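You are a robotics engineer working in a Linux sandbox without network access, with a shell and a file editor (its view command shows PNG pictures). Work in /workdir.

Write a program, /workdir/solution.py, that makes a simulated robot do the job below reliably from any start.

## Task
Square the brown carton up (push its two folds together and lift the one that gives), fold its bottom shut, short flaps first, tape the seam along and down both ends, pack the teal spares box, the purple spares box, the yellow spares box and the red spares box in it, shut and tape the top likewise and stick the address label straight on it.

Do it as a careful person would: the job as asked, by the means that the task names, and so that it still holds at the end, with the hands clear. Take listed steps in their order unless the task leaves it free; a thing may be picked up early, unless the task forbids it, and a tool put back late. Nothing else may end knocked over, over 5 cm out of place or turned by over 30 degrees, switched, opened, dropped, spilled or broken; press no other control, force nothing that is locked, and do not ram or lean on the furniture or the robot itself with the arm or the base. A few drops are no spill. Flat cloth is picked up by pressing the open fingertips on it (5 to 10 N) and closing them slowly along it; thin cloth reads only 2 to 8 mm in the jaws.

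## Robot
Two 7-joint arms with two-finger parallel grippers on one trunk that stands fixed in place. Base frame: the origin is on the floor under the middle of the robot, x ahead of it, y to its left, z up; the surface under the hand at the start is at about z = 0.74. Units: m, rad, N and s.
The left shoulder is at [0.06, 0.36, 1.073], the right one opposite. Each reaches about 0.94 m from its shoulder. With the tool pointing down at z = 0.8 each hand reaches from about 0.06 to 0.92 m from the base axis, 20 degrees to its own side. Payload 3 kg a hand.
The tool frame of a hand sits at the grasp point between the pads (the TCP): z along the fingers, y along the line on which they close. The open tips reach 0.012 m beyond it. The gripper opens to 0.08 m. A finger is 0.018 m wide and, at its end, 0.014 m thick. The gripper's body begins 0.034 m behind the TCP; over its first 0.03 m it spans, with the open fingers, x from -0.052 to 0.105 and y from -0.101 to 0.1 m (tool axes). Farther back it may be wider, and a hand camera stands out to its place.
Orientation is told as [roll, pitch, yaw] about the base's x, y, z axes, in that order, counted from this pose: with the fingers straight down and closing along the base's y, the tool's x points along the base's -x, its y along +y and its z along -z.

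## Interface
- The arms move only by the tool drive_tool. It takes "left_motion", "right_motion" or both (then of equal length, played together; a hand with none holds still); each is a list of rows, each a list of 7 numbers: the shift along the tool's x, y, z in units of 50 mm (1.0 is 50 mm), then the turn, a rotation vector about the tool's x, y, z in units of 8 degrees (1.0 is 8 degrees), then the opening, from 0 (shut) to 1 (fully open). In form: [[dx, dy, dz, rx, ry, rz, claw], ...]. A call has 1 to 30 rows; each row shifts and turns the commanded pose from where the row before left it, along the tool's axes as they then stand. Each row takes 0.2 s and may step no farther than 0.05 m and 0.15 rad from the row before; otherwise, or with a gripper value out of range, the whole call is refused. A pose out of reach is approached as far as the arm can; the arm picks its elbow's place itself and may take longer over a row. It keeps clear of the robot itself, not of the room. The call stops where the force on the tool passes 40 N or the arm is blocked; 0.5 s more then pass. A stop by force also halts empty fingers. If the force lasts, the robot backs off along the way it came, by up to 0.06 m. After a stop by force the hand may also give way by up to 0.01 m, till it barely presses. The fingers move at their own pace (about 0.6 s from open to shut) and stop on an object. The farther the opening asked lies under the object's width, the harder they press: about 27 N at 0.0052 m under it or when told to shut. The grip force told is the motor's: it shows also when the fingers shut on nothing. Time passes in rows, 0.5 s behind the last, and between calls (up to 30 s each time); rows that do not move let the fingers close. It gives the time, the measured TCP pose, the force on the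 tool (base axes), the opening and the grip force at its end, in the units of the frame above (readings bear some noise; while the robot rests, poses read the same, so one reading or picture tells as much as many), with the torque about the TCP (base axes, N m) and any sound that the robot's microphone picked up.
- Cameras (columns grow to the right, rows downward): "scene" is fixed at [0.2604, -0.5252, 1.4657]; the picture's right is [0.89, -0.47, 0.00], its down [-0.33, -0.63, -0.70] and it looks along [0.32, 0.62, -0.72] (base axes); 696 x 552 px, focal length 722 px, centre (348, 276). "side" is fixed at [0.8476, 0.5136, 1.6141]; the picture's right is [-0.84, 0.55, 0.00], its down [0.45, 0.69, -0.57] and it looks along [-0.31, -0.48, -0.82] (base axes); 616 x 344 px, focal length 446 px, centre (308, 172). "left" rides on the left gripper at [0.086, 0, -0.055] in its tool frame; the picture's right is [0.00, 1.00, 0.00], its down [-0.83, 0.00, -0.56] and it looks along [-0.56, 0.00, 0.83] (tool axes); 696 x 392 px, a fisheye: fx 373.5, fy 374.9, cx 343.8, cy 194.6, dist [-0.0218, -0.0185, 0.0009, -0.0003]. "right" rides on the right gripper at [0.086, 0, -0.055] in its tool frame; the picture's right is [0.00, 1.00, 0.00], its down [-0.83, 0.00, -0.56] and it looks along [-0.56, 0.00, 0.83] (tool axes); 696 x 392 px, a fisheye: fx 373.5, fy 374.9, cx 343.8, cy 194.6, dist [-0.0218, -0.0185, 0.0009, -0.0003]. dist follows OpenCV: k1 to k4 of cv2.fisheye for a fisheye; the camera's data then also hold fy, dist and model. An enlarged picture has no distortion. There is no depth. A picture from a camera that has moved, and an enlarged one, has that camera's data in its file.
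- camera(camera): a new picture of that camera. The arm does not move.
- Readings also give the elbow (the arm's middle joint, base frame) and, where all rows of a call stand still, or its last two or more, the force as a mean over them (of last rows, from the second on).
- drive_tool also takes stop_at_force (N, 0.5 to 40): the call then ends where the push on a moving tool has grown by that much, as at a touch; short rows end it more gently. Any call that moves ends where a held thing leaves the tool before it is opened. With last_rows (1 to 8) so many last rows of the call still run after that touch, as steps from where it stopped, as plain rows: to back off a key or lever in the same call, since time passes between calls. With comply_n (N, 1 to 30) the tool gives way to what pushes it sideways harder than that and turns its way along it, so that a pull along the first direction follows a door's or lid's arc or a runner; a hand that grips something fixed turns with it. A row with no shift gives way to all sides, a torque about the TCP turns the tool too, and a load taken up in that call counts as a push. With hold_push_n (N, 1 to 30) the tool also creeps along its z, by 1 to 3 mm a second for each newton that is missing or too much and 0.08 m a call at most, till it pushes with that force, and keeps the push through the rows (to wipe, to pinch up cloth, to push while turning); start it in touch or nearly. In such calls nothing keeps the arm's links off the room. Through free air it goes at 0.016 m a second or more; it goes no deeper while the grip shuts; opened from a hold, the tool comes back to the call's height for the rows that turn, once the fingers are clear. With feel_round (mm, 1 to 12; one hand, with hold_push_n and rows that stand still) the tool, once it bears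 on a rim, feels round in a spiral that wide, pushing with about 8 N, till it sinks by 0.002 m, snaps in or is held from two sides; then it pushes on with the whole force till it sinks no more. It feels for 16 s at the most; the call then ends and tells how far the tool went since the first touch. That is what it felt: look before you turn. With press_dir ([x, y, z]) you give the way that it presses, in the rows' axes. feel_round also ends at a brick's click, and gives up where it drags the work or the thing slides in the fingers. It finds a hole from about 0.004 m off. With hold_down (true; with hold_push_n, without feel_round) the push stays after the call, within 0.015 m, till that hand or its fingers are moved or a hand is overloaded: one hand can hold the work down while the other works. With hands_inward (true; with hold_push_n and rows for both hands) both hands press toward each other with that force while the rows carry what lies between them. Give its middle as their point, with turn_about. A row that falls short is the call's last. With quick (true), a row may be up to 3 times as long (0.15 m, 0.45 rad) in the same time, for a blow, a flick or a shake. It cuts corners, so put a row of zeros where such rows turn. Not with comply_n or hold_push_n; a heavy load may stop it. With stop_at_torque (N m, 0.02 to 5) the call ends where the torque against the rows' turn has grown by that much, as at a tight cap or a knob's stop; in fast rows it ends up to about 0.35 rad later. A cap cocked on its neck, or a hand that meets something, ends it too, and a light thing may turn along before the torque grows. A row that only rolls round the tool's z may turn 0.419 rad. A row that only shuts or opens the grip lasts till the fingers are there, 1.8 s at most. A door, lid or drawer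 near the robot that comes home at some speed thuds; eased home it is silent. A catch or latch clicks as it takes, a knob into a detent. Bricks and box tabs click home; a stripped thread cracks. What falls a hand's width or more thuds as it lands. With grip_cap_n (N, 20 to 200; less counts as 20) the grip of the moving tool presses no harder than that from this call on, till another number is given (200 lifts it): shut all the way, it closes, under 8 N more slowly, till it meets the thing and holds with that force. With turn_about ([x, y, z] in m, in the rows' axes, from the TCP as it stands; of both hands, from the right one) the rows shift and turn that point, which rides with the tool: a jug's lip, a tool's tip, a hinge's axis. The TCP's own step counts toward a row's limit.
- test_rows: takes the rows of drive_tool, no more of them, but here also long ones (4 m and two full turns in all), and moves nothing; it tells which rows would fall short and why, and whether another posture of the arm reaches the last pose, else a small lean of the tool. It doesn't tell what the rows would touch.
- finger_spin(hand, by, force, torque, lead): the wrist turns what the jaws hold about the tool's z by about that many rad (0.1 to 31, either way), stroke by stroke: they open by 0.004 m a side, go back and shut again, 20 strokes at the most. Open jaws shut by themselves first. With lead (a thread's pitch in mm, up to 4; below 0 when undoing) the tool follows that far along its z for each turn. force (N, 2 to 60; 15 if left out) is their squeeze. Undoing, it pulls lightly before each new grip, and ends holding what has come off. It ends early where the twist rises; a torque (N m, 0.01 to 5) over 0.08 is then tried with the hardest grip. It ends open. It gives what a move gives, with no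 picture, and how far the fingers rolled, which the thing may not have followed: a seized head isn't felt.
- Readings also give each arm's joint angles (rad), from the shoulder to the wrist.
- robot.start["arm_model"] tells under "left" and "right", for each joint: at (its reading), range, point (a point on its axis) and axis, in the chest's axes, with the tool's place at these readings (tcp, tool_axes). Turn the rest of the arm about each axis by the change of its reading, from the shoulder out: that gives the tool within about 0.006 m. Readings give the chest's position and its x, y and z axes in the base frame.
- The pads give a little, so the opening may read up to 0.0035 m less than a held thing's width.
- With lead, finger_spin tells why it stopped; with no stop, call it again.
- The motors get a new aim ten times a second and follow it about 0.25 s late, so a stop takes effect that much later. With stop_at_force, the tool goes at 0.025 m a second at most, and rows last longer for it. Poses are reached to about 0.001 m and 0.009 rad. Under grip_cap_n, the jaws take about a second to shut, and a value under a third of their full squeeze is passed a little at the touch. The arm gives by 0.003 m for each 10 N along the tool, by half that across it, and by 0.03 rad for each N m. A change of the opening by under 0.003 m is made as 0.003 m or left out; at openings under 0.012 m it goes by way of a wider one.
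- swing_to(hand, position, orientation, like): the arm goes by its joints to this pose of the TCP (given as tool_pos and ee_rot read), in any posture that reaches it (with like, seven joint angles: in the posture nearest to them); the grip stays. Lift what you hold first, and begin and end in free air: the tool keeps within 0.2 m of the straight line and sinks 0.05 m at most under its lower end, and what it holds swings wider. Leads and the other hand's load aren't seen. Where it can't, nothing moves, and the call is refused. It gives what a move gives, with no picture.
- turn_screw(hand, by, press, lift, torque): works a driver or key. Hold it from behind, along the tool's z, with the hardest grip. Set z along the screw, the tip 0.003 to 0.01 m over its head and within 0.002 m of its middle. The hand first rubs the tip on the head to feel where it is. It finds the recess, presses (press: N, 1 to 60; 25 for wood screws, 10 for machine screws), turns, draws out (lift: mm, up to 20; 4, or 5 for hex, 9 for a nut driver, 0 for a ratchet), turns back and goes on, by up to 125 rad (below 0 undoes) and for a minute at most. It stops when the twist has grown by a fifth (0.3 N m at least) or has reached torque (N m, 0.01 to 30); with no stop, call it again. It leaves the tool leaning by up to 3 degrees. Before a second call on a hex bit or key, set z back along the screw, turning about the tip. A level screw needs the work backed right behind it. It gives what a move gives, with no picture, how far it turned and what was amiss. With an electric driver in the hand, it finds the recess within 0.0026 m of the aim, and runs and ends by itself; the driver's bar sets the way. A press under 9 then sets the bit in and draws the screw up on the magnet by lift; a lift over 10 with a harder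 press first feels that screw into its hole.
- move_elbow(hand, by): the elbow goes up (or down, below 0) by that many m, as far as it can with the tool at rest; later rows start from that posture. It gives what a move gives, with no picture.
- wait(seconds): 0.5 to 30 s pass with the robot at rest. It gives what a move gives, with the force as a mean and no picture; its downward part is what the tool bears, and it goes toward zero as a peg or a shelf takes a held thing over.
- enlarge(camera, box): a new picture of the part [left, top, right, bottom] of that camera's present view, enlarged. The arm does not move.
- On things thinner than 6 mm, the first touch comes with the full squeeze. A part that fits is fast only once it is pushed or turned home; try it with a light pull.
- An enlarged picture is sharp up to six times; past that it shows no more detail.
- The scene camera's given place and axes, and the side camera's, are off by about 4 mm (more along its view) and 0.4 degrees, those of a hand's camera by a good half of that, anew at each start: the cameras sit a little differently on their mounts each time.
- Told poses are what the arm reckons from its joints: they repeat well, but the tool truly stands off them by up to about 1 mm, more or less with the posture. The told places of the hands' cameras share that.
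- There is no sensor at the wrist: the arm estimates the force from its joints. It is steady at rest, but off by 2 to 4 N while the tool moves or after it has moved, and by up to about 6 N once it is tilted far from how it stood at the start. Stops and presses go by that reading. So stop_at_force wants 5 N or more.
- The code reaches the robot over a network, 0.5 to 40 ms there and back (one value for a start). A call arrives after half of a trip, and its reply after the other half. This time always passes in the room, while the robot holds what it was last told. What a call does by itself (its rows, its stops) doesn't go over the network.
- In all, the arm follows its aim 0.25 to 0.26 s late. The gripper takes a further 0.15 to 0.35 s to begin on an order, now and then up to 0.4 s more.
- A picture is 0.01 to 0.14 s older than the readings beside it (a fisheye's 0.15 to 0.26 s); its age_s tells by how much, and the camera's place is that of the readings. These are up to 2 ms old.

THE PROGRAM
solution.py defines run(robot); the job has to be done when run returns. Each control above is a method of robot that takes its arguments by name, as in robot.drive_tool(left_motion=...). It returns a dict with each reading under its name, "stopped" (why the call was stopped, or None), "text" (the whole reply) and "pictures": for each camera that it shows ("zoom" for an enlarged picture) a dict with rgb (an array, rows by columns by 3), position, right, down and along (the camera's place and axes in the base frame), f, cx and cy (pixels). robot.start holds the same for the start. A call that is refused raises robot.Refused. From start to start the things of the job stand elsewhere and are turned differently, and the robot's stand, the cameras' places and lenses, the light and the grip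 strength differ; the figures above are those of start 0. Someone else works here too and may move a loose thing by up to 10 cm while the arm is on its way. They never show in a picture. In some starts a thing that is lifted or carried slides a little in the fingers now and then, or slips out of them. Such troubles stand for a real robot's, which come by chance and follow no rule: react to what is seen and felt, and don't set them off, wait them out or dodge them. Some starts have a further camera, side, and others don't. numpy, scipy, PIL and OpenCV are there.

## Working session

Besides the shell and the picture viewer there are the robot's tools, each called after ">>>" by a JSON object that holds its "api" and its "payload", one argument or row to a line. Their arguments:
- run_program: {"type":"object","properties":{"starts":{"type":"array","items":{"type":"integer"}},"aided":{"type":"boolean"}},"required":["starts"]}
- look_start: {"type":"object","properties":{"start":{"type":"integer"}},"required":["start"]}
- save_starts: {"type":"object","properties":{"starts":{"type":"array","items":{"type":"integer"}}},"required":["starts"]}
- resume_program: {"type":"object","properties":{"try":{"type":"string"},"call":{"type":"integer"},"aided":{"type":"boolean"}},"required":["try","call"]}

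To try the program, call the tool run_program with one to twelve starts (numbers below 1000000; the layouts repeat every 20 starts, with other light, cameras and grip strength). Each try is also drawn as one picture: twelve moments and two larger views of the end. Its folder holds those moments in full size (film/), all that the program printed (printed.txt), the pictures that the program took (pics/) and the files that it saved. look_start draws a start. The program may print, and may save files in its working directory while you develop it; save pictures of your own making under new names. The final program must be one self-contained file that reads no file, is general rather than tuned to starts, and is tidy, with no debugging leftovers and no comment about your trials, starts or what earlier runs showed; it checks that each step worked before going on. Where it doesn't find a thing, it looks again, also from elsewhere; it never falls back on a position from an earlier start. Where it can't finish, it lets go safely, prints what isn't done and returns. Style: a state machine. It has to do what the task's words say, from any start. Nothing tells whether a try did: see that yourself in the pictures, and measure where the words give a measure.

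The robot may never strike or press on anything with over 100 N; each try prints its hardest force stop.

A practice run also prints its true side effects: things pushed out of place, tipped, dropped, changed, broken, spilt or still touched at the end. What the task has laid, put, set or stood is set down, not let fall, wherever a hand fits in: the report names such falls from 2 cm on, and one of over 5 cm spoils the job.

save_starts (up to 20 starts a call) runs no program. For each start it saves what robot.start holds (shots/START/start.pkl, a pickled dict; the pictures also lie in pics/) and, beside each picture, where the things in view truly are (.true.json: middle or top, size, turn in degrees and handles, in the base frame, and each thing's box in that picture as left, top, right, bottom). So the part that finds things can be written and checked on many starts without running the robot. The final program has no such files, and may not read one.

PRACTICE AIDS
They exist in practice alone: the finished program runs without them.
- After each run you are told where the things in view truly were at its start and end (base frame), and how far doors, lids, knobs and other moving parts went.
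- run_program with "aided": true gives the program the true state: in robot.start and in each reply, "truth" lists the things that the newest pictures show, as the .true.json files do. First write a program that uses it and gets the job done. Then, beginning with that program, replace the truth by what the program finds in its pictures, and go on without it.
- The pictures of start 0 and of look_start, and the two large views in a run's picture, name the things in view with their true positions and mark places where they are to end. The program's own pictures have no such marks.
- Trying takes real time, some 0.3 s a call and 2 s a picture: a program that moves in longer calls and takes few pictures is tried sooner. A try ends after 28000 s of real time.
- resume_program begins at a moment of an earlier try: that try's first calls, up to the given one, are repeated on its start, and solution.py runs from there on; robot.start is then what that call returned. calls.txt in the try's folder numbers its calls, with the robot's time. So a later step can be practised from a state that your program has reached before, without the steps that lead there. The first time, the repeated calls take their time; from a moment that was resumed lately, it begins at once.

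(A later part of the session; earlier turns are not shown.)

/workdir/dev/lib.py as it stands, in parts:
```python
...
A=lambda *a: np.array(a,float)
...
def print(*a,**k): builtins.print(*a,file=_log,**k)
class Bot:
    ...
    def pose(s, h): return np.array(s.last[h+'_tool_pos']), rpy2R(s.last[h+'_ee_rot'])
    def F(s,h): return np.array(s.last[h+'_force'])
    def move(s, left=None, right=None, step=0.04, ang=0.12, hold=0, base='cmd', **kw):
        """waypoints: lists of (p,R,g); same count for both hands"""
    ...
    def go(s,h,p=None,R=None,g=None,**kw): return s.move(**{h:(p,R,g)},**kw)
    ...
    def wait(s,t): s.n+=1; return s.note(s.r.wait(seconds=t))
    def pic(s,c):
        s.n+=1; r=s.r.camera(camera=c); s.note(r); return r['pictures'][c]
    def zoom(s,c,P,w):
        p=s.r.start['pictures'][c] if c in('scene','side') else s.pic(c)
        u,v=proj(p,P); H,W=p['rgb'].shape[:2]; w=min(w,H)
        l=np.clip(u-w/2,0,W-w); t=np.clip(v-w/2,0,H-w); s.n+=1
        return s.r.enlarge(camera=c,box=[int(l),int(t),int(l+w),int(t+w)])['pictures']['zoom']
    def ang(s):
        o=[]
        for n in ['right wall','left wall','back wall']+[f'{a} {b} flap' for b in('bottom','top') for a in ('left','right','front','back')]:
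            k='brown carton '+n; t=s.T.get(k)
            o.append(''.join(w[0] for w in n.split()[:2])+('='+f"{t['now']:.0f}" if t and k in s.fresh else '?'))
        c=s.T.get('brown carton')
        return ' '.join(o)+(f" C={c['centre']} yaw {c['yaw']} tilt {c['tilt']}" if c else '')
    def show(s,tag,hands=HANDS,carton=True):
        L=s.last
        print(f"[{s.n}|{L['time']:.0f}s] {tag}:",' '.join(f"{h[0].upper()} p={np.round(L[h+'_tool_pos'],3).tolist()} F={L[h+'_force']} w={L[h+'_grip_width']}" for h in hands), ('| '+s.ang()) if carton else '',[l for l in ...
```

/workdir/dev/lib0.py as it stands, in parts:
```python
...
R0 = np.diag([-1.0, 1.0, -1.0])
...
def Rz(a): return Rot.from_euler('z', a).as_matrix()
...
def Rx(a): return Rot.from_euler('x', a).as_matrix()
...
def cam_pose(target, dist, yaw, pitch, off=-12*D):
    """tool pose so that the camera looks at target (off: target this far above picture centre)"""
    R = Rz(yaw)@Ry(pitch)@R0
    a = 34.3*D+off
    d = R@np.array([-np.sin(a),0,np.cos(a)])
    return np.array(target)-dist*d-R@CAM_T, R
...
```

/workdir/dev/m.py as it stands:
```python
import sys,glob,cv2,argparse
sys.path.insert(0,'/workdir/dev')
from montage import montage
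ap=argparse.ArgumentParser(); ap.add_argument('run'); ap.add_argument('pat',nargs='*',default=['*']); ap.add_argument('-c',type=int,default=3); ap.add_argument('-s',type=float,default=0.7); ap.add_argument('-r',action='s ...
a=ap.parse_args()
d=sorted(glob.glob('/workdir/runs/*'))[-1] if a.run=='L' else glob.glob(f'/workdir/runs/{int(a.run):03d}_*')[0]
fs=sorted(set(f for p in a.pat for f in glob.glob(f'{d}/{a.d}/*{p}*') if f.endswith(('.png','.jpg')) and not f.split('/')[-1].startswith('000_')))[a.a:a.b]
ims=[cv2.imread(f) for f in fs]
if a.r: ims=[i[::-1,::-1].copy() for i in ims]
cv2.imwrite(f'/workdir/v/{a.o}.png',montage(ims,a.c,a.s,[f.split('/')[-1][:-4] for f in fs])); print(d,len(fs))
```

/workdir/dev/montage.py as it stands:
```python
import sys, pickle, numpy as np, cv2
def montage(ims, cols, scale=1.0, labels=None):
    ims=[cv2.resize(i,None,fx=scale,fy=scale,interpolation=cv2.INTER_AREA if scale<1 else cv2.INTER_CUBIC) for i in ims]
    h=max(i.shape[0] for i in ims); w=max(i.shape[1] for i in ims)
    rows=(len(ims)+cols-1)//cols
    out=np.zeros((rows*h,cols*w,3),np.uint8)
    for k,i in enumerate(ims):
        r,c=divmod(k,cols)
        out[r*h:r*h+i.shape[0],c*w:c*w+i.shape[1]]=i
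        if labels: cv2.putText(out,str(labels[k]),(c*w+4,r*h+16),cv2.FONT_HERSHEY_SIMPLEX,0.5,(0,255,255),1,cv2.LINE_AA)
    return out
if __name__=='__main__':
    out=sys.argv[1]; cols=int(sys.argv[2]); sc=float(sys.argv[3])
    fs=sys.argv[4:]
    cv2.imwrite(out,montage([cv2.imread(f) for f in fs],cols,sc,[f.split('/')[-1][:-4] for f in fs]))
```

```bash
cd /workdir && dev/L; python3 dev/m.py L -c 4 -s 0.6
```

```text
[1|4s] above: L p=[0.573, 0.101, 0.77] F=[0.1, -1.8, 1.4] w=0.04 R p=[0.573, -0.33, 0.769] F=[1.3, 0.8, 0.0] w=0.04 | rw? lw=2 bw=178 lb=0 rb? fb=0 bb=0 lt=0 rt? ft=0 bt=0 C=[0.573, -0.035, 0.742] yaw -90.0 tilt 0 
STOP stopped in row 1 (left hand): the force on the tool changed by as much as was asked; the c
[2|5s] touch left: L p=[0.573, 0.101, 0.77] F=[-0.5, -2.3, 2.3] w=0.04 | rw? lw=2 bw=178 lb=0 rb? fb=0 bb=0 lt=0 rt? ft=0 bt=0 C=[0.573, -0.035, 0.742] yaw -90.0 tilt 0 
STOP stopped in row 1 (right hand): the force on the tool changed by as much as was asked; the 
[3|7s] touch right: R p=[0.573, -0.33, 0.754] F=[-0.8, -0.7, 4.5] w=0.04 | rw? lw=2 bw=178 lb=0 rb? fb=0 bb=0 lt=0 rt? ft=0 bt=0 C=[0.573, -0.035, 0.742] yaw -90.0 tilt 0 
  off left 0.010 0.03 []
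[4|7s] up: L p=[0.574, 0.101, 0.766] F=[-5.0, 0.2, 24.8] w=0.04 R p=[0.573, -0.33, 0.757] F=[1.3, 0.0, -0.1] w=0.04 | rw? lw=2 bw=178 lb=0 rb? fb=0 bb=0 lt=0 rt? ft=0 bt=0 C=[0.573, -0.035, 0.742] yaw -90.0 tilt 0 
  off left 0.010 0.04 []
[5|8s] left in: L p=[0.574, 0.086, 0.767] F=[-1.6, -2.0, 22.9] w=0.04 R p=[0.573, -0.33, 0.757] F=[1.2, 0.1, -0.3] w=0.04 | rw? lw=2 bw=178 lb=0 rb? fb=0 bb=0 lt=0 rt? ft=0 bt=0 C=[0.573, -0.035, 0.742] yaw -90.0 tilt 0 
[6|10s] right in: L p=[0.574, 0.086, 0.766] F=[-2.0, -2.1, 23.2] w=0.04 R p=[0.573, -0.295, 0.756] F=[1.1, -0.3, 0.4] w=0.04 | rw? lw=2 bw=178 lb=0 rb? fb=0 bb=0 lt=0 rt? ft=0 bt=0 C=[0.573, -0.014, 0.742] yaw -90.0 tilt 0 
[7|12s] zero: L p=[0.574, 0.086, 0.766] F=[-1.9, -2.1, 23.2] w=0.04 R p=[0.573, -0.296, 0.756] F=[1.1, -0.4, 0.4] w=0.04 | rw? lw=2 bw=178 lb=0 rb? fb=0 bb=0 lt=0 rt? ft=0 bt=0 C=[0.573, -0.014, 0.742] yaw -90.0 tilt 0 
[9|13s] arc 6: L p=[0.574, 0.086, 0.766] F=[-2.0, -2.1, 23.1] w=0.04 R p=[0.573, -0.295, 0.768] F=[0.9, -0.4, -0.4] w=0.04 | rw? lw=2 bw=178 lb=0 rb? fb=0 bb=0 lt=0 rt? ft=0 bt=0 C=[0.573, -0.014, 0.742] yaw -90.0 tilt 0 
[10|15s] arc 10: L p=[0.574, 0.086, 0.766] F=[-2.0, -2.0, 23.1] w=0.04 R p=[0.573, -0.293, 0.778] F=[1.7, 0.2, 0.8] w=0.04 | rw? lw=2 bw=178 lb=0 rb? fb=0 bb=0 lt=0 rt? ft=0 bt=0 C=[0.573, -0.014, 0.742] yaw -90.0 tilt 0 
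[11|17s] arc 20: L p=[0.574, 0.086, 0.766] F=[-2.0, -2.0, 23.2] w=0.04 R p=[0.573, -0.286, 0.805] F=[2.5, 0.1, -0.3] w=0.04 | rw? lw=2 bw=178 lb=0 rb? fb=0 bb=0 lt=0 rt? ft=0 bt=0 C=[0.573, -0.014, 0.742] yaw -90.0 tilt 0 
[13|18s] arc 30: L p=[0.574, 0.086, 0.766] F=[-2.0, -2.1, 23.1] w=0.04 R p=[0.572, -0.274, 0.831] F=[1.3, 0.3, -0.5] w=0.04 | rw? lw=2 bw=178 lb=0 rb? fb=0 bb=0 lt=0 rt? ft=0 bt=0 C=[0.573, -0.014, 0.742] yaw -90.0 tilt 0 
[14|20s] arc 40: L p=[0.574, 0.086, 0.766] F=[-2.0, -2.2, 23.1] w=0.04 R p=[0.573, -0.258, 0.854] F=[0.7, -0.3, -0.8] w=0.04 | rw? lw=2 bw=178 lb=0 rb? fb=0 bb=0 lt=0 rt? ft=0 bt=0 C=[0.573, -0.014, 0.742] yaw -90.0 tilt 0 
[15|22s] arc 50: L p=[0.574, 0.086, 0.766] F=[-2.1, -2.2, 23.2] w=0.04 R p=[0.573, -0.238, 0.873] F=[1.9, -0.3, 0.6] w=0.04 | rw? lw=2 bw=178 lb=0 rb? fb=0 bb=0 lt=0 rt? ft=0 bt=0 C=[0.573, -0.014, 0.742] yaw -90.0 tilt 0 
[16|24s] arc 60: L p=[0.574, 0.086, 0.766] F=[-2.1, -2.3, 23.1] w=0.04 R p=[0.572, -0.215, 0.889] F=[1.7, 0.6, 0.0] w=0.04 | rw? lw=2 bw=178 lb=0 rb? fb=0 bb=0 lt=0 rt? ft=0 bt=0 C=[0.573, -0.014, 0.742] yaw -90.0 tilt 0 
[18|26s] released: L p=[0.574, 0.086, 0.766] F=[-2.3, -2.6, 23.1] w=0.04 R p=[0.573, -0.316, 0.889] F=[1.0, -0.3, 1.7] w=0.04 | rw? lw=2 bw=178 lb=0 rb? fb=0 bb=0 lt=0 rt? ft=0 bt=0 C=[0.573, -0.014, 0.742] yaw -90.0 tilt 0 
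[19|32s] 5s: L p=[0.574, 0.086, 0.766] F=[-2.2, -2.6, 23.0] w=0.04 R p=[0.573, -0.316, 0.888] F=[1.1, -0.4, 1.7] w=0.04 | rw? lw=2 bw=178 lb=0 rb? fb=0 bb=0 lt=0 rt? ft=0 bt=0 C=[0.573, -0.014, 0.742] yaw -90.0 tilt 0 
/workdir/runs/006_start19 4
```

View /workdir/v/m.png

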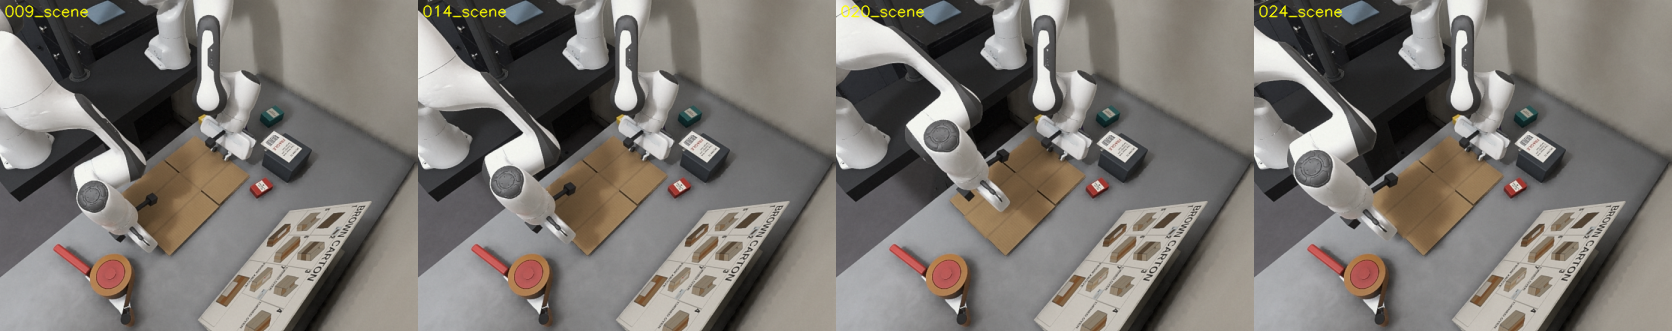

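```bash
cd /workdir && cat > solution.py <<'EOF'
import sys; sys.path.insert(0,'/workdir/dev')
from lib import *
def run(robot):
    b = Bot(robot)
    c=b.T['brown carton']; C=A(*c['centre']); C[2]=0.74; Q=Rz((c['yaw']+90)*D)
    W=lambda x,y,z: C+Q@A(x,y,z)
    RL=Q@Rz(-90*D)@R0; RR=Q@Rz(-90*D)@R0
    g=0.5
    b.move(left=[(W(0,0.13,0.15),RL,g),(W(0,0.13,0.02),)],right=[(W(0,-0.29,0.15),RR,g),(W(0,-0.29,0.02),)]); b.show('above')
    b.move(left=(W(0,0.13,0.0145),),right=(W(0,-0.29,0.0145),)); b.show('up')
    b.move(left=(W(0,0.120,0.0145),),step=0.005); b.show('left in')
    b.move(right=(W(0,-0.26,0.0145),),step=0.005,stop_at_force=8); b.show('right in')
    b.move(right=(None,),hold=2); b.show('zero')
    p0=b.pose('right')[0]
    def arc(a): return p0+Q@A(0,0.16*(np.cos(2*D)-np.cos(a*D))+0.001,0.16*(np.sin(a*D)-np.sin(2*D)))
    for a0,a1 in ((2,6),(6,10),(10,20),(20,30),(30,40),(40,50),(50,60)):
        b.move(right=[(arc(a),) for a in np.linspace(a0,a1,5)[1:]],hold=2); b.show(f'arc {a1}')
        if a1 in(20,60): b.pic('scene')
    b.move(right=(b.pose('right')[0]+Q@A(0,-0.1,0),),step=0.01); b.show('released')
    b.wait(5); b.show('5s'); b.pic('scene')
EOF
```

```text
(no output)
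```

>>> {"api": "run_program", "payload": {
  "starts": [19],
  "aided": true
}}

```text
start 19: the program ran to its end; ended at 29 s after 17 calls; force stops 0; side effects: none; picture: runs/007_start19/film.png
truly, at the start (base frame, m): brown carton middle [0.573, -0.035, 0.742], turned -90.0 degrees; teal spares box middle [0.604, 0.352, 0.76], turned 169.0 degrees; brown carton inside top [0.528, -0.035, 0.823], turned -90.0 degrees; purple spares box middle [0.569, 0.201, 0.761], turned 141.0 degrees; yellow spares box middle [0.436, 0.169, 0.756], turned 78.0 degrees; red spares box middle [0.763, 0.076, 0.752], turned 166.0 degrees; address label middle [0.73, 0.215, 0.815], turned -90.0 degrees; brown carton back wall middle [0.573, -0.195, 0.751], turned to 178.0 degrees (shut 90.0, open 0.0); brown carton back top flap middle [0.664, -0.195, 0.751], turned to 0.0 degrees (shut 90.0, open 0.0); brown carton back bottom flap middle [0.482, -0.195, 0.751], turned to 0.0 degrees (shut 90.0, open 0.0); brown carton front top flap middle [0.664, -0.035, 0.742], turned to 0.0 degrees (shut 90.0, open 0.0); brown carton left wall middle [0.573, -0.005, 0.748], turned to 2.0 degrees (shut 90.0, open 0.0); brown carton left top flap middle [0.66, -0.005, 0.748], turned to 0.0 degrees (shut 90.0, open 0.0); red tape gun middle [0.604, -0.441, 0.769], turned 10.0 degrees; brown carton front bottom flap middle [0.482, -0.035, 0.742], turned to 0.0 degrees (shut 90.0, open 0.0); brown carton left bottom flap middle [0.486, -0.005, 0.748], turned to 0.0 degrees (shut 90.0, open 0.0)
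truly, at the end (base frame, m): brown carton middle [0.573, -0.031, 0.742], turned -90.0 degrees; teal spares box middle [0.604, 0.352, 0.76], turned 169.0 degrees; brown carton inside top [0.529, -0.031, 0.823], turned -90.0 degrees; purple spares box middle [0.569, 0.201, 0.761], turned 141.0 degrees; yellow spares box middle [0.436, 0.169, 0.756], turned 78.0 degrees; red spares box middle [0.763, 0.076, 0.752], turned 166.0 degrees; address label middle [0.73, 0.215, 0.815], turned -90.0 degrees; brown carton left wall middle [0.574, -0.001, 0.748], turned to 2.0 degrees (shut 90.0, open 0.0); brown carton left top flap middle [0.661, -0.001, 0.748], turned to 0.0 degrees (shut 90.0, open 0.0); brown carton left bottom flap middle [0.486, -0.001, 0.748], turned to 0.0 degrees (shut 90.0, open 0.0); brown carton front top flap middle [0.665, -0.031, 0.742], turned to 0.0 degrees (shut 90.0, open 0.0); brown carton front bottom flap middle [0.482, -0.031, 0.742], turned to 0.0 degrees (shut 90.0, open 0.0); red tape gun middle [0.604, -0.441, 0.769], turned 10.0 degrees; brown carton back wall middle [0.573, -0.191, 0.751], turned to 178.0 degrees (shut 90.0, open 0.0); brown carton back top flap middle [0.665, -0.191, 0.751], turned to 0.0 degrees (shut 90.0, open 0.0); brown carton back bottom flap middle [0.482, -0.191, 0.751], turned to 0.0 degrees (shut 90.0, open 0.0)
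truly, parts that move: brown carton back wall turns from 90 (shut) to 0 (open) degrees: 178 at the start, 178 to 178 on the way, 178 at the end; brown carton back top flap turns from 90 (shut) to 0 (open) degrees: 0 at the start, 0 to 0 on the way, 0 at the end; brown carton back bottom flap turns from 90 (shut) to 0 (open) degrees: 0 at the start, 0 to 0 on the way, 0 at the end; brown carton front top flap turns from 90 (shut) to 0 (open) degrees: 0 at the start, 0 to 0 on the way, 0 at the end; brown carton left wall turns from 90 (shut) to 0 (open) degrees: 2 at the start, 2 to 2 on the way, 2 at the end; brown carton left top flap turns from 90 (shut) to 0 (open) degrees: 0 at the start, 0 to 0 on the way, 0 at the end; brown carton front bottom flap turns from 90 (shut) to 0 (open) degrees: 0 at the start, 0 to 0 on the way, 0 at the end; brown carton left bottom flap turns from 90 (shut) to 0 (open) degrees: 0 at the start, 0 to 0 on the way, 0 at the end
```

```bash
cd /workdir && dev/L | sed 's/lb.*C=/C=/'; python3 dev/m.py L -c 4 -s 0.6
```

```text
[1|4s] above: L p=[0.573, 0.095, 0.759] F=[-0.4, 0.1, 0.6] w=0.04 R p=[0.573, -0.325, 0.76] F=[1.1, 0.5, -0.2] w=0.04 | rw? lw=2 bw=178 C=[0.573, -0.035, 0.742] yaw -90.0 tilt 0 
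[2|5s] up: L p=[0.573, 0.094, 0.754] F=[-0.7, 0.1, 1.3] w=0.04 R p=[0.573, -0.325, 0.755] F=[0.5, 0.9, 0.0] w=0.04 | rw? lw=2 bw=178 C=[0.573, -0.035, 0.742] yaw -90.0 tilt 0 
[3|6s] left in: L p=[0.573, 0.084, 0.754] F=[-0.4, 0.7, 0.4] w=0.04 R p=[0.573, -0.325, 0.755] F=[0.6, 0.8, -0.3] w=0.04 | rw? lw=2 bw=178 C=[0.573, -0.035, 0.742] yaw -90.0 tilt 0 
STOP stopped in row 5 (right hand): the force on the tool changed by as much as was asked; the 
[4|8s] right in: L p=[0.574, 0.088, 0.754] F=[-0.3, 0.5, 0.3] w=0.04 R p=[0.573, -0.31, 0.755] F=[1.5, -0.8, -0.3] w=0.04 | rw? lw=2 bw=178 C=[0.574, -0.031, 0.742] yaw -90.0 tilt 0 
[5|9s] zero: L p=[0.574, 0.088, 0.754] F=[-0.2, 0.2, 0.7] w=0.04 R p=[0.573, -0.31, 0.755] F=[1.5, -0.5, -0.1] w=0.04 | rw? lw=2 bw=178 C=[0.574, -0.031, 0.742] yaw -90.0 tilt 0 
[6|10s] arc 6: L p=[0.574, 0.087, 0.754] F=[-0.3, 0.1, 0.4] w=0.04 R p=[0.573, -0.309, 0.767] F=[1.3, -0.2, -0.4] w=0.04 | rw? lw=2 bw=178 C=[0.573, -0.031, 0.742] yaw -90.0 tilt 0 
[7|12s] arc 10: L p=[0.574, 0.087, 0.754] F=[-0.3, 0.0, 0.5] w=0.04 R p=[0.574, -0.307, 0.777] F=[0.2, -1.1, 0.2] w=0.04 | rw? lw=2 bw=178 C=[0.573, -0.031, 0.742] yaw -90.0 tilt 0 
[8|14s] arc 20: L p=[0.574, 0.087, 0.754] F=[-0.4, -0.1, 0.5] w=0.04 R p=[0.574, -0.3, 0.804] F=[1.8, 0.3, -0.4] w=0.04 | rw? lw=2 bw=178 C=[0.573, -0.031, 0.742] yaw -90.0 tilt 0 
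[10|16s] arc 30: L p=[0.574, 0.087, 0.754] F=[-0.4, -0.1, 0.5] w=0.04 R p=[0.573, -0.288, 0.83] F=[0.8, -0.4, 1.6] w=0.04 | rw? lw=2 bw=178 C=[0.573, -0.031, 0.742] yaw -90.0 tilt 0 
[11|17s] arc 40: L p=[0.574, 0.088, 0.754] F=[-0.4, -0.1, 0.5] w=0.04 R p=[0.572, -0.272, 0.853] F=[1.1, -0.8, 1.3] w=0.04 | rw? lw=2 bw=178 C=[0.573, -0.031, 0.742] yaw -90.0 tilt 0 
[12|19s] arc 50: L p=[0.574, 0.087, 0.754] F=[-0.4, -0.1, 0.5] w=0.04 R p=[0.573, -0.252, 0.872] F=[1.5, -0.4, -0.3] w=0.04 | rw? lw=2 bw=178 C=[0.573, -0.031, 0.742] yaw -90.0 tilt 0 
[13|21s] arc 60: L p=[0.574, 0.088, 0.754] F=[-0.4, -0.2, 0.5] w=0.04 R p=[0.573, -0.229, 0.888] F=[1.1, -0.5, -0.3] w=0.04 | rw? lw=2 bw=178 C=[0.573, -0.031, 0.742] yaw -90.0 tilt 0 
[15|23s] released: L p=[0.574, 0.087, 0.754] F=[-0.5, -0.2, 0.2] w=0.04 R p=[0.573, -0.33, 0.888] F=[1.3, 0.9, -0.2] w=0.04 | rw? lw=2 bw=178 C=[0.573, -0.031, 0.742] yaw -90.0 tilt 0 
[16|29s] 5s: L p=[0.574, 0.087, 0.754] F=[-0.6, -0.1, 0.2] w=0.04 R p=[0.573, -0.329, 0.888] F=[0.8, 0.3, -0.4] w=0.04 | rw? lw=2 bw=178 C=[0.573, -0.031, 0.742] yaw -90.0 tilt 0 
/workdir/runs/007_start19 3
```

View /workdir/v/m.png

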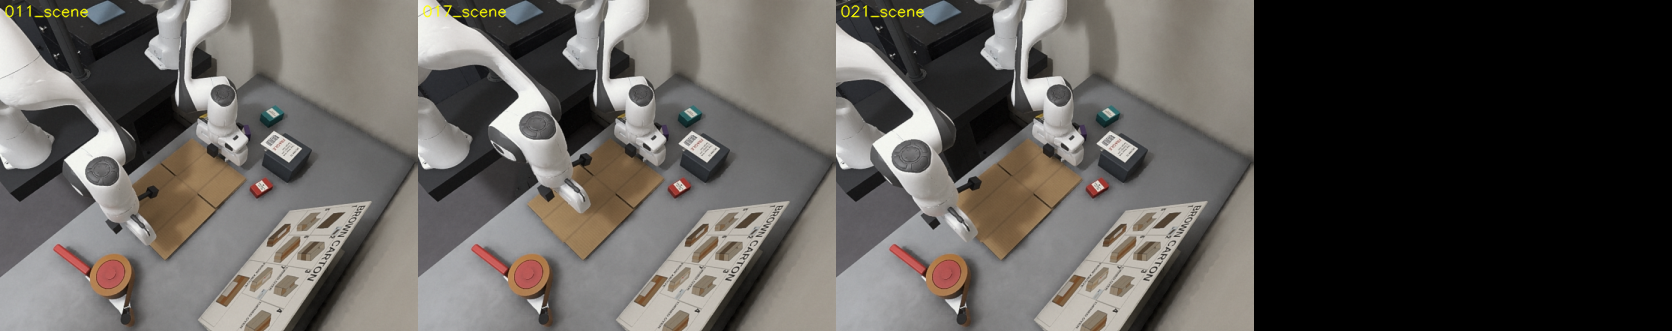

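```bash
cd /workdir && python3 - <<'EOF'
s=open('solution.py').read()
s=s.replace("b.move(right=(None,),hold=2); b.show('zero')\n    p0=b.pose('right')[0]","p0=b.pose('right')[0]+Q@A(0,0.004,0)\n    b.move(right=(p0,),hold=2); b.show('preload')")
open('solution.py','w').write(s)
EOF
```

```text
(no output)
```

>>> {"api": "run_program", "payload": {
  "starts": [19],
  "aided": true
}}

```text
start 19: the program ran to its end; ended at 28 s after 17 calls; force stops 1, the hardest at 42 N; side effects: none; picture: runs/008_start19/film.png
truly, at the start (base frame, m): brown carton middle [0.573, -0.035, 0.742], turned -90.0 degrees; teal spares box middle [0.604, 0.352, 0.76], turned 169.0 degrees; brown carton inside top [0.528, -0.035, 0.823], turned -90.0 degrees; purple spares box middle [0.569, 0.201, 0.761], turned 141.0 degrees; yellow spares box middle [0.436, 0.169, 0.756], turned 78.0 degrees; red spares box middle [0.763, 0.076, 0.752], turned 166.0 degrees; address label middle [0.73, 0.215, 0.815], turned -90.0 degrees; brown carton back wall middle [0.573, -0.195, 0.751], turned to 178.0 degrees (shut 90.0, open 0.0); brown carton back top flap middle [0.664, -0.195, 0.751], turned to 0.0 degrees (shut 90.0, open 0.0); brown carton back bottom flap middle [0.482, -0.195, 0.751], turned to 0.0 degrees (shut 90.0, open 0.0); brown carton front top flap middle [0.664, -0.035, 0.742], turned to 0.0 degrees (shut 90.0, open 0.0); brown carton left wall middle [0.573, -0.005, 0.748], turned to 2.0 degrees (shut 90.0, open 0.0); brown carton left top flap middle [0.66, -0.005, 0.748], turned to 0.0 degrees (shut 90.0, open 0.0); red tape gun middle [0.604, -0.441, 0.769], turned 10.0 degrees; brown carton front bottom flap middle [0.482, -0.035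, 0.742], turned to 0.0 degrees (shut 90.0, open 0.0); brown carton left bottom flap middle [0.486, -0.005, 0.748], turned to 0.0 degrees (shut 90.0, open 0.0)
truly, at the end (base frame, m): brown carton middle [0.574, -0.02, 0.742], turned -90.0 degrees; teal spares box middle [0.604, 0.352, 0.76], turned 169.0 degrees; brown carton inside top [0.53, -0.02, 0.823], turned -90.0 degrees; purple spares box middle [0.569, 0.201, 0.761], turned 141.0 degrees; yellow spares box middle [0.436, 0.169, 0.756], turned 78.0 degrees; red spares box middle [0.763, 0.076, 0.752], turned 166.0 degrees; address label middle [0.73, 0.215, 0.815], turned -90.0 degrees; brown carton left wall middle [0.574, 0.01, 0.748], turned to 2.0 degrees (shut 90.0, open 0.0); brown carton left top flap middle [0.662, 0.01, 0.748], turned to 0.2 degrees (shut 90.0, open 0.0); brown carton left bottom flap middle [0.487, 0.011, 0.748], turned to 0.2 degrees (shut 90.0, open 0.0); brown carton front top flap middle [0.666, -0.02, 0.742], turned to -0.1 degrees (shut 90.0, open 0.0); brown carton front bottom flap middle [0.483, -0.02, 0.742], turned to 0.1 degrees (shut 90.0, open 0.0); red tape gun middle [0.604, -0.441, 0.769], turned 10.0 degrees; brown carton back wall middle [0.574, -0.18, 0.751], turned to 178.0 degrees (shut 90.0, open 0.0); label feeder middle [0.756, 0.215, 0.777], turned -90.0 degrees; brown carton back bottom flap middle [0.483, -0.179, 0.751], turned to 0.3 degrees (shut 90.0, open 0.0)
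truly, parts that move: brown carton back wall turns from 90 (shut) to 0 (open) degrees: 178 at the start, 178 to 178 on the way, 178 at the end; brown carton back top flap turns from 90 (shut) to 0 (open) degrees: 0 at the start, 0 to 0.3 on the way, 0.3 at the end; brown carton back bottom flap turns from 90 (shut) to 0 (open) degrees: 0 at the start, 0 to 0.3 on the way, 0.3 at the end; brown carton front top flap turns from 90 (shut) to 0 (open) degrees: 0 at the start, -0.1 to 0 on the way, -0.1 at the end; brown carton left wall turns from 90 (shut) to 0 (open) degrees: 2 at the start, 2 to 2 on the way, 2 at the end; brown carton left top flap turns from 90 (shut) to 0 (open) degrees: 0 at the start, 0 to 0.2 on the way, 0.2 at the end; brown carton front bottom flap turns from 90 (shut) to 0 (open) degrees: 0 at the start, 0 to 0.1 on the way, 0.1 at the end; brown carton left bottom flap turns from 90 (shut) to 0 (open) degrees: 0 at the start, 0 to 0.2 on the way, 0.2 at the end
```

```bash
cd /workdir && dev/L | sed 's/lb.*C=/C=/' | tail -12; python3 dev/m.py L -c 4 -s 0.6
```

```text
[6|10s] arc 6: L p=[0.574, 0.09, 0.753] F=[-0.7, 4.9, 0.8] w=0.04 R p=[0.573, -0.307, 0.766] F=[1.6, -5.4, -0.8] w=0.04 | rw? lw=2 bw=178 C=[0.574, -0.029, 0.745] yaw -90.0 tilt 2 
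[7|12s] arc 10: L p=[0.574, 0.09, 0.753] F=[-0.8, 6.1, 1.2] w=0.04 R p=[0.573, -0.306, 0.777] F=[0.8, -7.4, 0.0] w=0.04 | rw? lw=2 bw=178 C=[0.573, -0.028, 0.748] yaw -90.0 tilt 3 
[8|14s] arc 20: L p=[0.574, 0.092, 0.753] F=[-0.6, 10.2, 1.3] w=0.04 R p=[0.573, -0.301, 0.805] F=[1.3, -12.3, 0.9] w=0.04 | rw? lw=2 bw=178 C=[0.574, -0.025, 0.756] yaw -90.0 tilt 7 
  off right 0.009 0.01 []
[10|16s] arc 30: L p=[0.575, 0.096, 0.753] F=[-1.2, 17.6, 2.1] w=0.04 R p=[0.574, -0.293, 0.831] F=[0.5, -21.0, 4.6] w=0.04 | rw? lw=2 bw=178 C=[0.574, -0.021, 0.764] yaw -90.0 tilt 12 
  off right 0.014 0.01 []
[11|17s] arc 40: L p=[0.575, 0.101, 0.753] F=[-0.6, 28.9, 4.4] w=0.04 R p=[0.575, -0.282, 0.856] F=[0.7, -34.4, 10.5] w=0.04 | rw? lw=2 bw=178 C=[0.574, -0.014, 0.771] yaw -90.0 tilt 15 
STOP stopped in row 3 (right hand): the force on the tool passed its limit at 42 N (the reading
[12|18s] arc 50: L p=[0.575, 0.102, 0.753] F=[-0.8, -0.5, -0.2] w=0.04 R p=[0.574, -0.278, 0.861] F=[0.1, -0.2, 0.3] w=0.04 | rw? lw=2 bw=178 C=[0.574, -0.02, 0.742] yaw -90.0 tilt 0 
[13|20s] arc 60: L p=[0.576, 0.103, 0.753] F=[-1.3, -0.5, 0.0] w=0.04 R p=[0.573, -0.225, 0.889] F=[1.4, -0.4, 0.1] w=0.04 | rw? lw=2 bw=178 C=[0.574, -0.02, 0.742] yaw -90.0 tilt 0 
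[15|23s] released: L p=[0.576, 0.103, 0.753] F=[-1.3, -0.5, -0.2] w=0.04 R p=[0.573, -0.325, 0.89] F=[0.5, -0.3, 0.1] w=0.04 | rw? lw=2 bw=178 C=[0.574, -0.02, 0.742] yaw -90.0 tilt 0 
[16|28s] 5s: L p=[0.576, 0.103, 0.753] F=[-1.2, -0.6, -0.2] w=0.04 R p=[0.573, -0.325, 0.89] F=[0.5, -0.4, 0.2] w=0.04 | rw? lw=2 bw=178 C=[0.574, -0.02, 0.742] yaw -90.0 tilt 0 
/workdir/runs/008_start19 3
```

View /workdir/v/m.png

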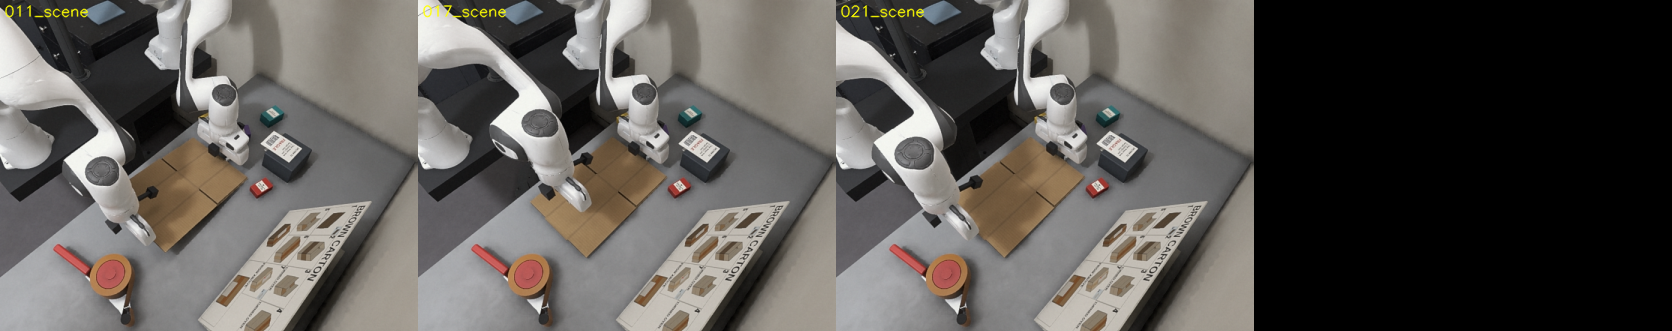

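```bash
cd /workdir && sed -i "s/{t\['now'\]:.0f}/{t['now']:.4g}/" dev/lib.py && cat > solution.py <<'EOF'
import sys; sys.path.insert(0,'/workdir/dev')
from lib import *
def run(robot):
    b = Bot(robot)
    def WW():
        c=b.T['brown carton']; C=A(*c['centre']); C[2]=0.74; Q=Rz((c['yaw']+90)*D)
        return (lambda x,y,z: C+Q@A(x,y,z)),Q
    W,Q=WW()
    for h,y in (('left',0.11),('right',-0.27)):
        p,R=cam_pose(W(-0.13,y,0.005),0.26,0,-5*D,off=5*D); print(p)
        b.go(h,p+A(0,0,0.1),R); b.go(h,p,R); b.zoom(h,W(-0.13,y,0.005),70); b.go(h,p+A(0,0,0.15),R)
    g=0.5
    for name,ll,lr,zl,zr in (('A',0,0,0.0135,0.0145),('B',10,-10,0.0145,0.016),('C',10,0,0.0145,0.0205),('D',10,10,0.0145,0.016)):
        W,Q=WW(); print(name)
        RL=Q@Rx(-ll*D)@Rz(-90*D)@R0; RR=Q@Rx(lr*D)@Rz(-90*D)@R0
        b.move(left=[(W(0,0.125,0.1),RL,g),(W(0,0.125,0.02),)],right=[(W(0,-0.29,0.1),RR,g),(W(0,-0.29,0.025),)])
        b.move(left=(W(0,0.118,zl),),right=(W(0,-0.285,zr),),step=0.005); b.show('up')
        for y in (-0.276,-0.273,-0.270,-0.267,-0.264,-0.261):
            b.move(right=(W(0,y,zr),),step=0.002,hold=2); b.show(f'push {y}')
            if abs(b.F('right')[1])>27: break
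        b.move(right=(W(0,-0.29,zr),),step=0.01)
        b.move(left=(W(0,0.13,0.1),),right=(W(0,-0.29,0.1),))
EOF
```

```text
(no output)
```

>>> {"api": "run_program", "payload": {
  "starts": [19],
  "aided": true
}}

```text
start 19: the program ran to its end; ended at 66 s after 50 calls; force stops 0; side effects: none; picture: runs/009_start19/film.png
truly, at the start (base frame, m): brown carton middle [0.573, -0.035, 0.742], turned -90.0 degrees; teal spares box middle [0.604, 0.352, 0.76], turned 169.0 degrees; brown carton inside top [0.528, -0.035, 0.823], turned -90.0 degrees; purple spares box middle [0.569, 0.201, 0.761], turned 141.0 degrees; yellow spares box middle [0.436, 0.169, 0.756], turned 78.0 degrees; red spares box middle [0.763, 0.076, 0.752], turned 166.0 degrees; address label middle [0.73, 0.215, 0.815], turned -90.0 degrees; brown carton back wall middle [0.573, -0.195, 0.751], turned to 178.0 degrees (shut 90.0, open 0.0); brown carton back top flap middle [0.664, -0.195, 0.751], turned to 0.0 degrees (shut 90.0, open 0.0); brown carton back bottom flap middle [0.482, -0.195, 0.751], turned to 0.0 degrees (shut 90.0, open 0.0); brown carton front top flap middle [0.664, -0.035, 0.742], turned to 0.0 degrees (shut 90.0, open 0.0); brown carton left wall middle [0.573, -0.005, 0.748], turned to 2.0 degrees (shut 90.0, open 0.0); brown carton left top flap middle [0.66, -0.005, 0.748], turned to 0.0 degrees (shut 90.0, open 0.0); red tape gun middle [0.604, -0.441, 0.769], turned 10.0 degrees; brown carton front bottom flap middle [0.482, -0.035, 0.742], turned to 0.0 degrees (shut 90.0, open 0.0); brown carton left bottom flap middle [0.486, -0.005, 0.748], turned to 0.0 degrees (shut 90.0, open 0.0)
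truly, at the end (base frame, m): teal spares box middle [0.604, 0.352, 0.76], turned 169.0 degrees; brown carton inside top [0.528, -0.038, 0.823], turned -90.0 degrees; purple spares box middle [0.569, 0.201, 0.761], turned 141.0 degrees; yellow spares box middle [0.436, 0.169, 0.756], turned 78.0 degrees; red spares box middle [0.763, 0.076, 0.752], turned 166.0 degrees; address label middle [0.73, 0.215, 0.815], turned -90.0 degrees; brown carton left wall middle [0.572, -0.008, 0.748], turned to 2.0 degrees (shut 90.0, open 0.0); red tape gun middle [0.604, -0.441, 0.769], turned 10.0 degrees; brown carton back wall middle [0.573, -0.198, 0.751], turned to 178.0 degrees (shut 90.0, open 0.0); brown carton right bottom flap middle [0.485, -0.228, 0.745], turned to -0.0 degrees (shut 90.0, open 0.0); brown carton left top flap middle [0.66, -0.008, 0.748], turned to 0.0 degrees (shut 90.0, open 0.0); brown carton left bottom flap middle [0.485, -0.008, 0.748], turned to 0.0 degrees (shut 90.0, open 0.0); brown carton back bottom flap middle [0.481, -0.198, 0.751], turned to 0.0 degrees (shut 90.0, open 0.0); brown carton back top flap middle [0.664, -0.198, 0.751], turned to 0.0 degrees (shut 90.0, open 0.0); brown carton front top flap middle [0.664, -0.038, 0.742], turned to 0.0 degrees (shut 90.0, open 0.0); brown carton front bottom flap middle [0.481, -0.038, 0.742], turned to 0.0 degrees (shut 90.0, open 0.0)
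truly, parts that move: brown carton back wall turns from 90 (shut) to 0 (open) degrees: 178 at the start, 178 to 178 on the way, 178 at the end; brown carton back top flap turns from 90 (shut) to 0 (open) degrees: 0 at the start, 0 to 0 on the way, 0 at the end; brown carton back bottom flap turns from 90 (shut) to 0 (open) degrees: 0 at the start, 0 to 0 on the way, 0 at the end; brown carton front top flap turns from 90 (shut) to 0 (open) degrees: 0 at the start, 0 to 0 on the way, 0 at the end; brown carton left wall turns from 90 (shut) to 0 (open) degrees: 2 at the start, 2 to 2 on the way, 2 at the end; brown carton left top flap turns from 90 (shut) to 0 (open) degrees: 0 at the start, 0 to 0 on the way, 0 at the end; brown carton front bottom flap turns from 90 (shut) to 0 (open) degrees: 0 at the start, 0 to 0 on the way, 0 at the end; brown carton left bottom flap turns from 90 (shut) to 0 (open) degrees: 0 at the start, 0 to 0 on the way, 0 at the end
```

```bash
cd /workdir && dev/L | sed 's/lb.*C=/C=/; s/w=0.04//g'; python3 dev/m.py L zoom -r -c 4 -s 0.8
```

```text
[0.3519 0.075  0.8838]
[ 0.3519 -0.305   0.8838]
A
[12|14s] up: L p=[0.573, 0.083, 0.753] F=[-0.2, 1.0, 0.7]  R p=[0.573, -0.321, 0.755] F=[2.1, 0.2, 1.1]  | rw? lw=2 bw=178 C=[0.573, -0.035, 0.742] yaw -90.0 tilt 0 
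[13|16s] push -0.276: L p=[0.574, 0.084, 0.753] F=[-0.2, 3.4, 0.8]  R p=[0.573, -0.313, 0.755] F=[1.5, -4.7, 0.8]  | rw? lw=2 bw=178 C=[0.573, -0.035, 0.742] yaw -90.0 tilt 0 
[14|18s] push -0.273: L p=[0.574, 0.086, 0.753] F=[0.0, 6.1, 1.4]  R p=[0.574, -0.311, 0.756] F=[1.4, -7.0, 0.9]  | rw? lw=2 bw=178 C=[0.573, -0.035, 0.742] yaw -90.0 tilt 0 
[15|19s] push -0.27: L p=[0.574, 0.087, 0.753] F=[-0.2, 8.7, 1.7]  R p=[0.574, -0.31, 0.756] F=[0.9, -11.2, 0.7]  | rw? lw=2 bw=178 C=[0.573, -0.035, 0.742] yaw -90.0 tilt 0 
[16|20s] push -0.267: L p=[0.574, 0.089, 0.753] F=[0.1, 11.4, 1.4]  R p=[0.573, -0.308, 0.756] F=[1.6, -13.3, 0.3]  | rw? lw=2 bw=178 C=[0.573, -0.035, 0.742] yaw -90.0 tilt 0 
[17|22s] push -0.264: L p=[0.574, 0.09, 0.753] F=[0.0, 14.3, 2.1]  R p=[0.574, -0.307, 0.756] F=[1.6, -16.3, 0.4]  | rw? lw=2 bw=178 C=[0.573, -0.035, 0.742] yaw -90.0 tilt 0 
  off right 0.010 0.01 []
[18|23s] push -0.261: L p=[0.575, 0.091, 0.753] F=[-0.2, 17.0, 2.9]  R p=[0.574, -0.306, 0.756] F=[1.3, -19.5, 1.5]  | rw? lw=2 bw=178 C=[0.573, -0.035, 0.742] yaw -90.0 tilt 0 
B
[22|28s] up: L p=[0.574, 0.083, 0.754] F=[-0.2, 2.2, 2.3]  R p=[0.573, -0.32, 0.756] F=[1.6, -1.5, 1.1]  | rw? lw=2 bw=178 C=[0.573, -0.035, 0.742] yaw -90.0 tilt 0 
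[23|30s] push -0.276: L p=[0.574, 0.085, 0.755] F=[-0.1, 5.2, 2.1]  R p=[0.573, -0.313, 0.757] F=[1.0, -6.8, 1.3]  | rw? lw=2 bw=178 C=[0.573, -0.035, 0.742] yaw -90.0 tilt 0 
[24|31s] push -0.273: L p=[0.574, 0.086, 0.755] F=[-0.1, 7.3, 2.5]  R p=[0.573, -0.312, 0.756] F=[1.7, -9.7, 1.3]  | rw? lw=2 bw=178 C=[0.573, -0.035, 0.742] yaw -90.0 tilt 0 
[25|32s] push -0.27: L p=[0.574, 0.087, 0.755] F=[0.4, 9.9, 2.3]  R p=[0.574, -0.31, 0.756] F=[2.0, -13.2, 1.5]  | rw? lw=2 bw=178 C=[0.573, -0.035, 0.742] yaw -90.0 tilt 0 
[26|34s] push -0.267: L p=[0.574, 0.088, 0.755] F=[0.1, 12.1, 2.6]  R p=[0.573, -0.309, 0.756] F=[1.3, -15.7, 2.3]  | rw? lw=2 bw=178 C=[0.573, -0.035, 0.742] yaw -90.0 tilt 0 
  off right 0.009 0.01 []
[27|35s] push -0.264: L p=[0.575, 0.09, 0.755] F=[0.1, 14.6, 2.4]  R p=[0.573, -0.308, 0.756] F=[1.1, -18.2, 1.8]  | rw? lw=2 bw=178 C=[0.573, -0.035, 0.742] yaw -90.0 tilt 0 
  off right 0.010 0.01 []
[28|36s] push -0.261: L p=[0.575, 0.091, 0.754] F=[-0.3, 17.8, 2.9]  R p=[0.573, -0.306, 0.756] F=[1.7, -22.5, 1.6]  | rw? lw=2 bw=178 C=[0.573, -0.035, 0.742] yaw -90.0 tilt 0 
C
[32|41s] up: L p=[0.573, 0.083, 0.755] F=[0.3, 0.8, 0.8]  R p=[0.573, -0.319, 0.761] F=[1.3, -0.1, 0.9]  | rw? lw=2 bw=178 C=[0.573, -0.035, 0.742] yaw -90.0 tilt 0 
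[33|43s] push -0.276: L p=[0.573, 0.085, 0.755] F=[-0.2, 4.8, 0.9]  R p=[0.573, -0.313, 0.761] F=[1.0, -6.7, 0.4]  | rw? lw=2 bw=178 C=[0.573, -0.035, 0.742] yaw -90.0 tilt 0 
[34|44s] push -0.273: L p=[0.574, 0.087, 0.755] F=[-0.2, 7.4, 0.8]  R p=[0.573, -0.312, 0.761] F=[1.5, -9.5, 0.7]  | rw? lw=2 bw=178 C=[0.573, -0.035, 0.742] yaw -90.0 tilt 0 
[35|46s] push -0.27: L p=[0.574, 0.088, 0.755] F=[-0.2, 10.1, 1.2]  R p=[0.573, -0.31, 0.761] F=[0.5, -12.8, 0.5]  | rw? lw=2 bw=178 C=[0.573, -0.035, 0.742] yaw -90.0 tilt 0 
[36|47s] push -0.267: L p=[0.574, 0.089, 0.755] F=[-0.5, 12.8, 1.6]  R p=[0.573, -0.309, 0.761] F=[0.3, -15.2, 0.9]  | rw? lw=2 bw=178 C=[0.573, -0.035, 0.742] yaw -90.0 tilt 0 
  off right 0.008 0.01 []
[37|48s] push -0.264: L p=[0.574, 0.091, 0.755] F=[-0.8, 15.2, 1.8]  R p=[0.573, -0.307, 0.761] F=[1.4, -19.6, 0.5]  | rw? lw=2 bw=178 C=[0.573, -0.035, 0.742] yaw -90.0 tilt 0 
  off right 0.010 0.01 []
[38|50s] push -0.261: L p=[0.574, 0.092, 0.755] F=[-1.2, 18.3, 2.0]  R p=[0.573, -0.306, 0.761] F=[1.3, -22.4, 1.4]  | rw? lw=2 bw=178 C=[0.573, -0.035, 0.742] yaw -90.0 tilt 0 
D
[42|55s] up: L p=[0.573, 0.083, 0.755] F=[1.0, 0.1, 1.1]  R p=[0.574, -0.32, 0.757] F=[1.5, 0.8, 0.7]  | rw? lw=2 bw=178 C=[0.573, -0.035, 0.742] yaw -90.0 tilt 0 
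[43|57s] push -0.276: L p=[0.574, 0.086, 0.755] F=[0.9, 6.7, 0.9]  R p=[0.573, -0.314, 0.757] F=[0.3, -8.3, -0.1]  | rw? lw=2 bw=178 C=[0.573, -0.035, 0.742] yaw -90.0 tilt 0 
[44|58s] push -0.273: L p=[0.574, 0.088, 0.755] F=[0.2, 9.4, 1.4]  R p=[0.573, -0.313, 0.757] F=[0.8, -11.6, 0.9]  | rw? lw=2 bw=178 C=[0.573, -0.035, 0.742] yaw -90.0 tilt 0 
[45|59s] push -0.27: L p=[0.574, 0.089, 0.755] F=[0.1, 12.0, 1.5]  R p=[0.573, -0.311, 0.758] F=[1.7, -13.7, 1.3]  | rw? lw=2 bw=178 C=[0.573, -0.035, 0.742] yaw -90.0 tilt 0 
  off right 0.008 0.01 []
[46|61s] push -0.267: L p=[0.575, 0.09, 0.755] F=[-0.1, 14.5, 1.9]  R p=[0.573, -0.31, 0.758] F=[1.7, -17.1, 1.5]  | rw? lw=2 bw=178 C=[0.573, -0.035, 0.742] yaw -90.0 tilt 0 
  off right 0.009 0.01 []
[47|62s] push -0.264: L p=[0.575, 0.091, 0.755] F=[-0.1, 17.3, 2.1]  R p=[0.573, -0.308, 0.757] F=[2.4, -19.6, 1.3]  | rw? lw=2 bw=178 C=[0.573, -0.035, 0.742] yaw -90.0 tilt 0 
  off right 0.011 0.01 []
[48|63s] push -0.261: L p=[0.575, 0.093, 0.755] F=[-0.2, 19.9, 2.5]  R p=[0.574, -0.307, 0.757] F=[1.5, -24.2, 1.4]  | rw? lw=2 bw=178 C=[0.573, -0.035, 0.742] yaw -90.0 tilt 0 
/workdir/runs/009_start19 2
```

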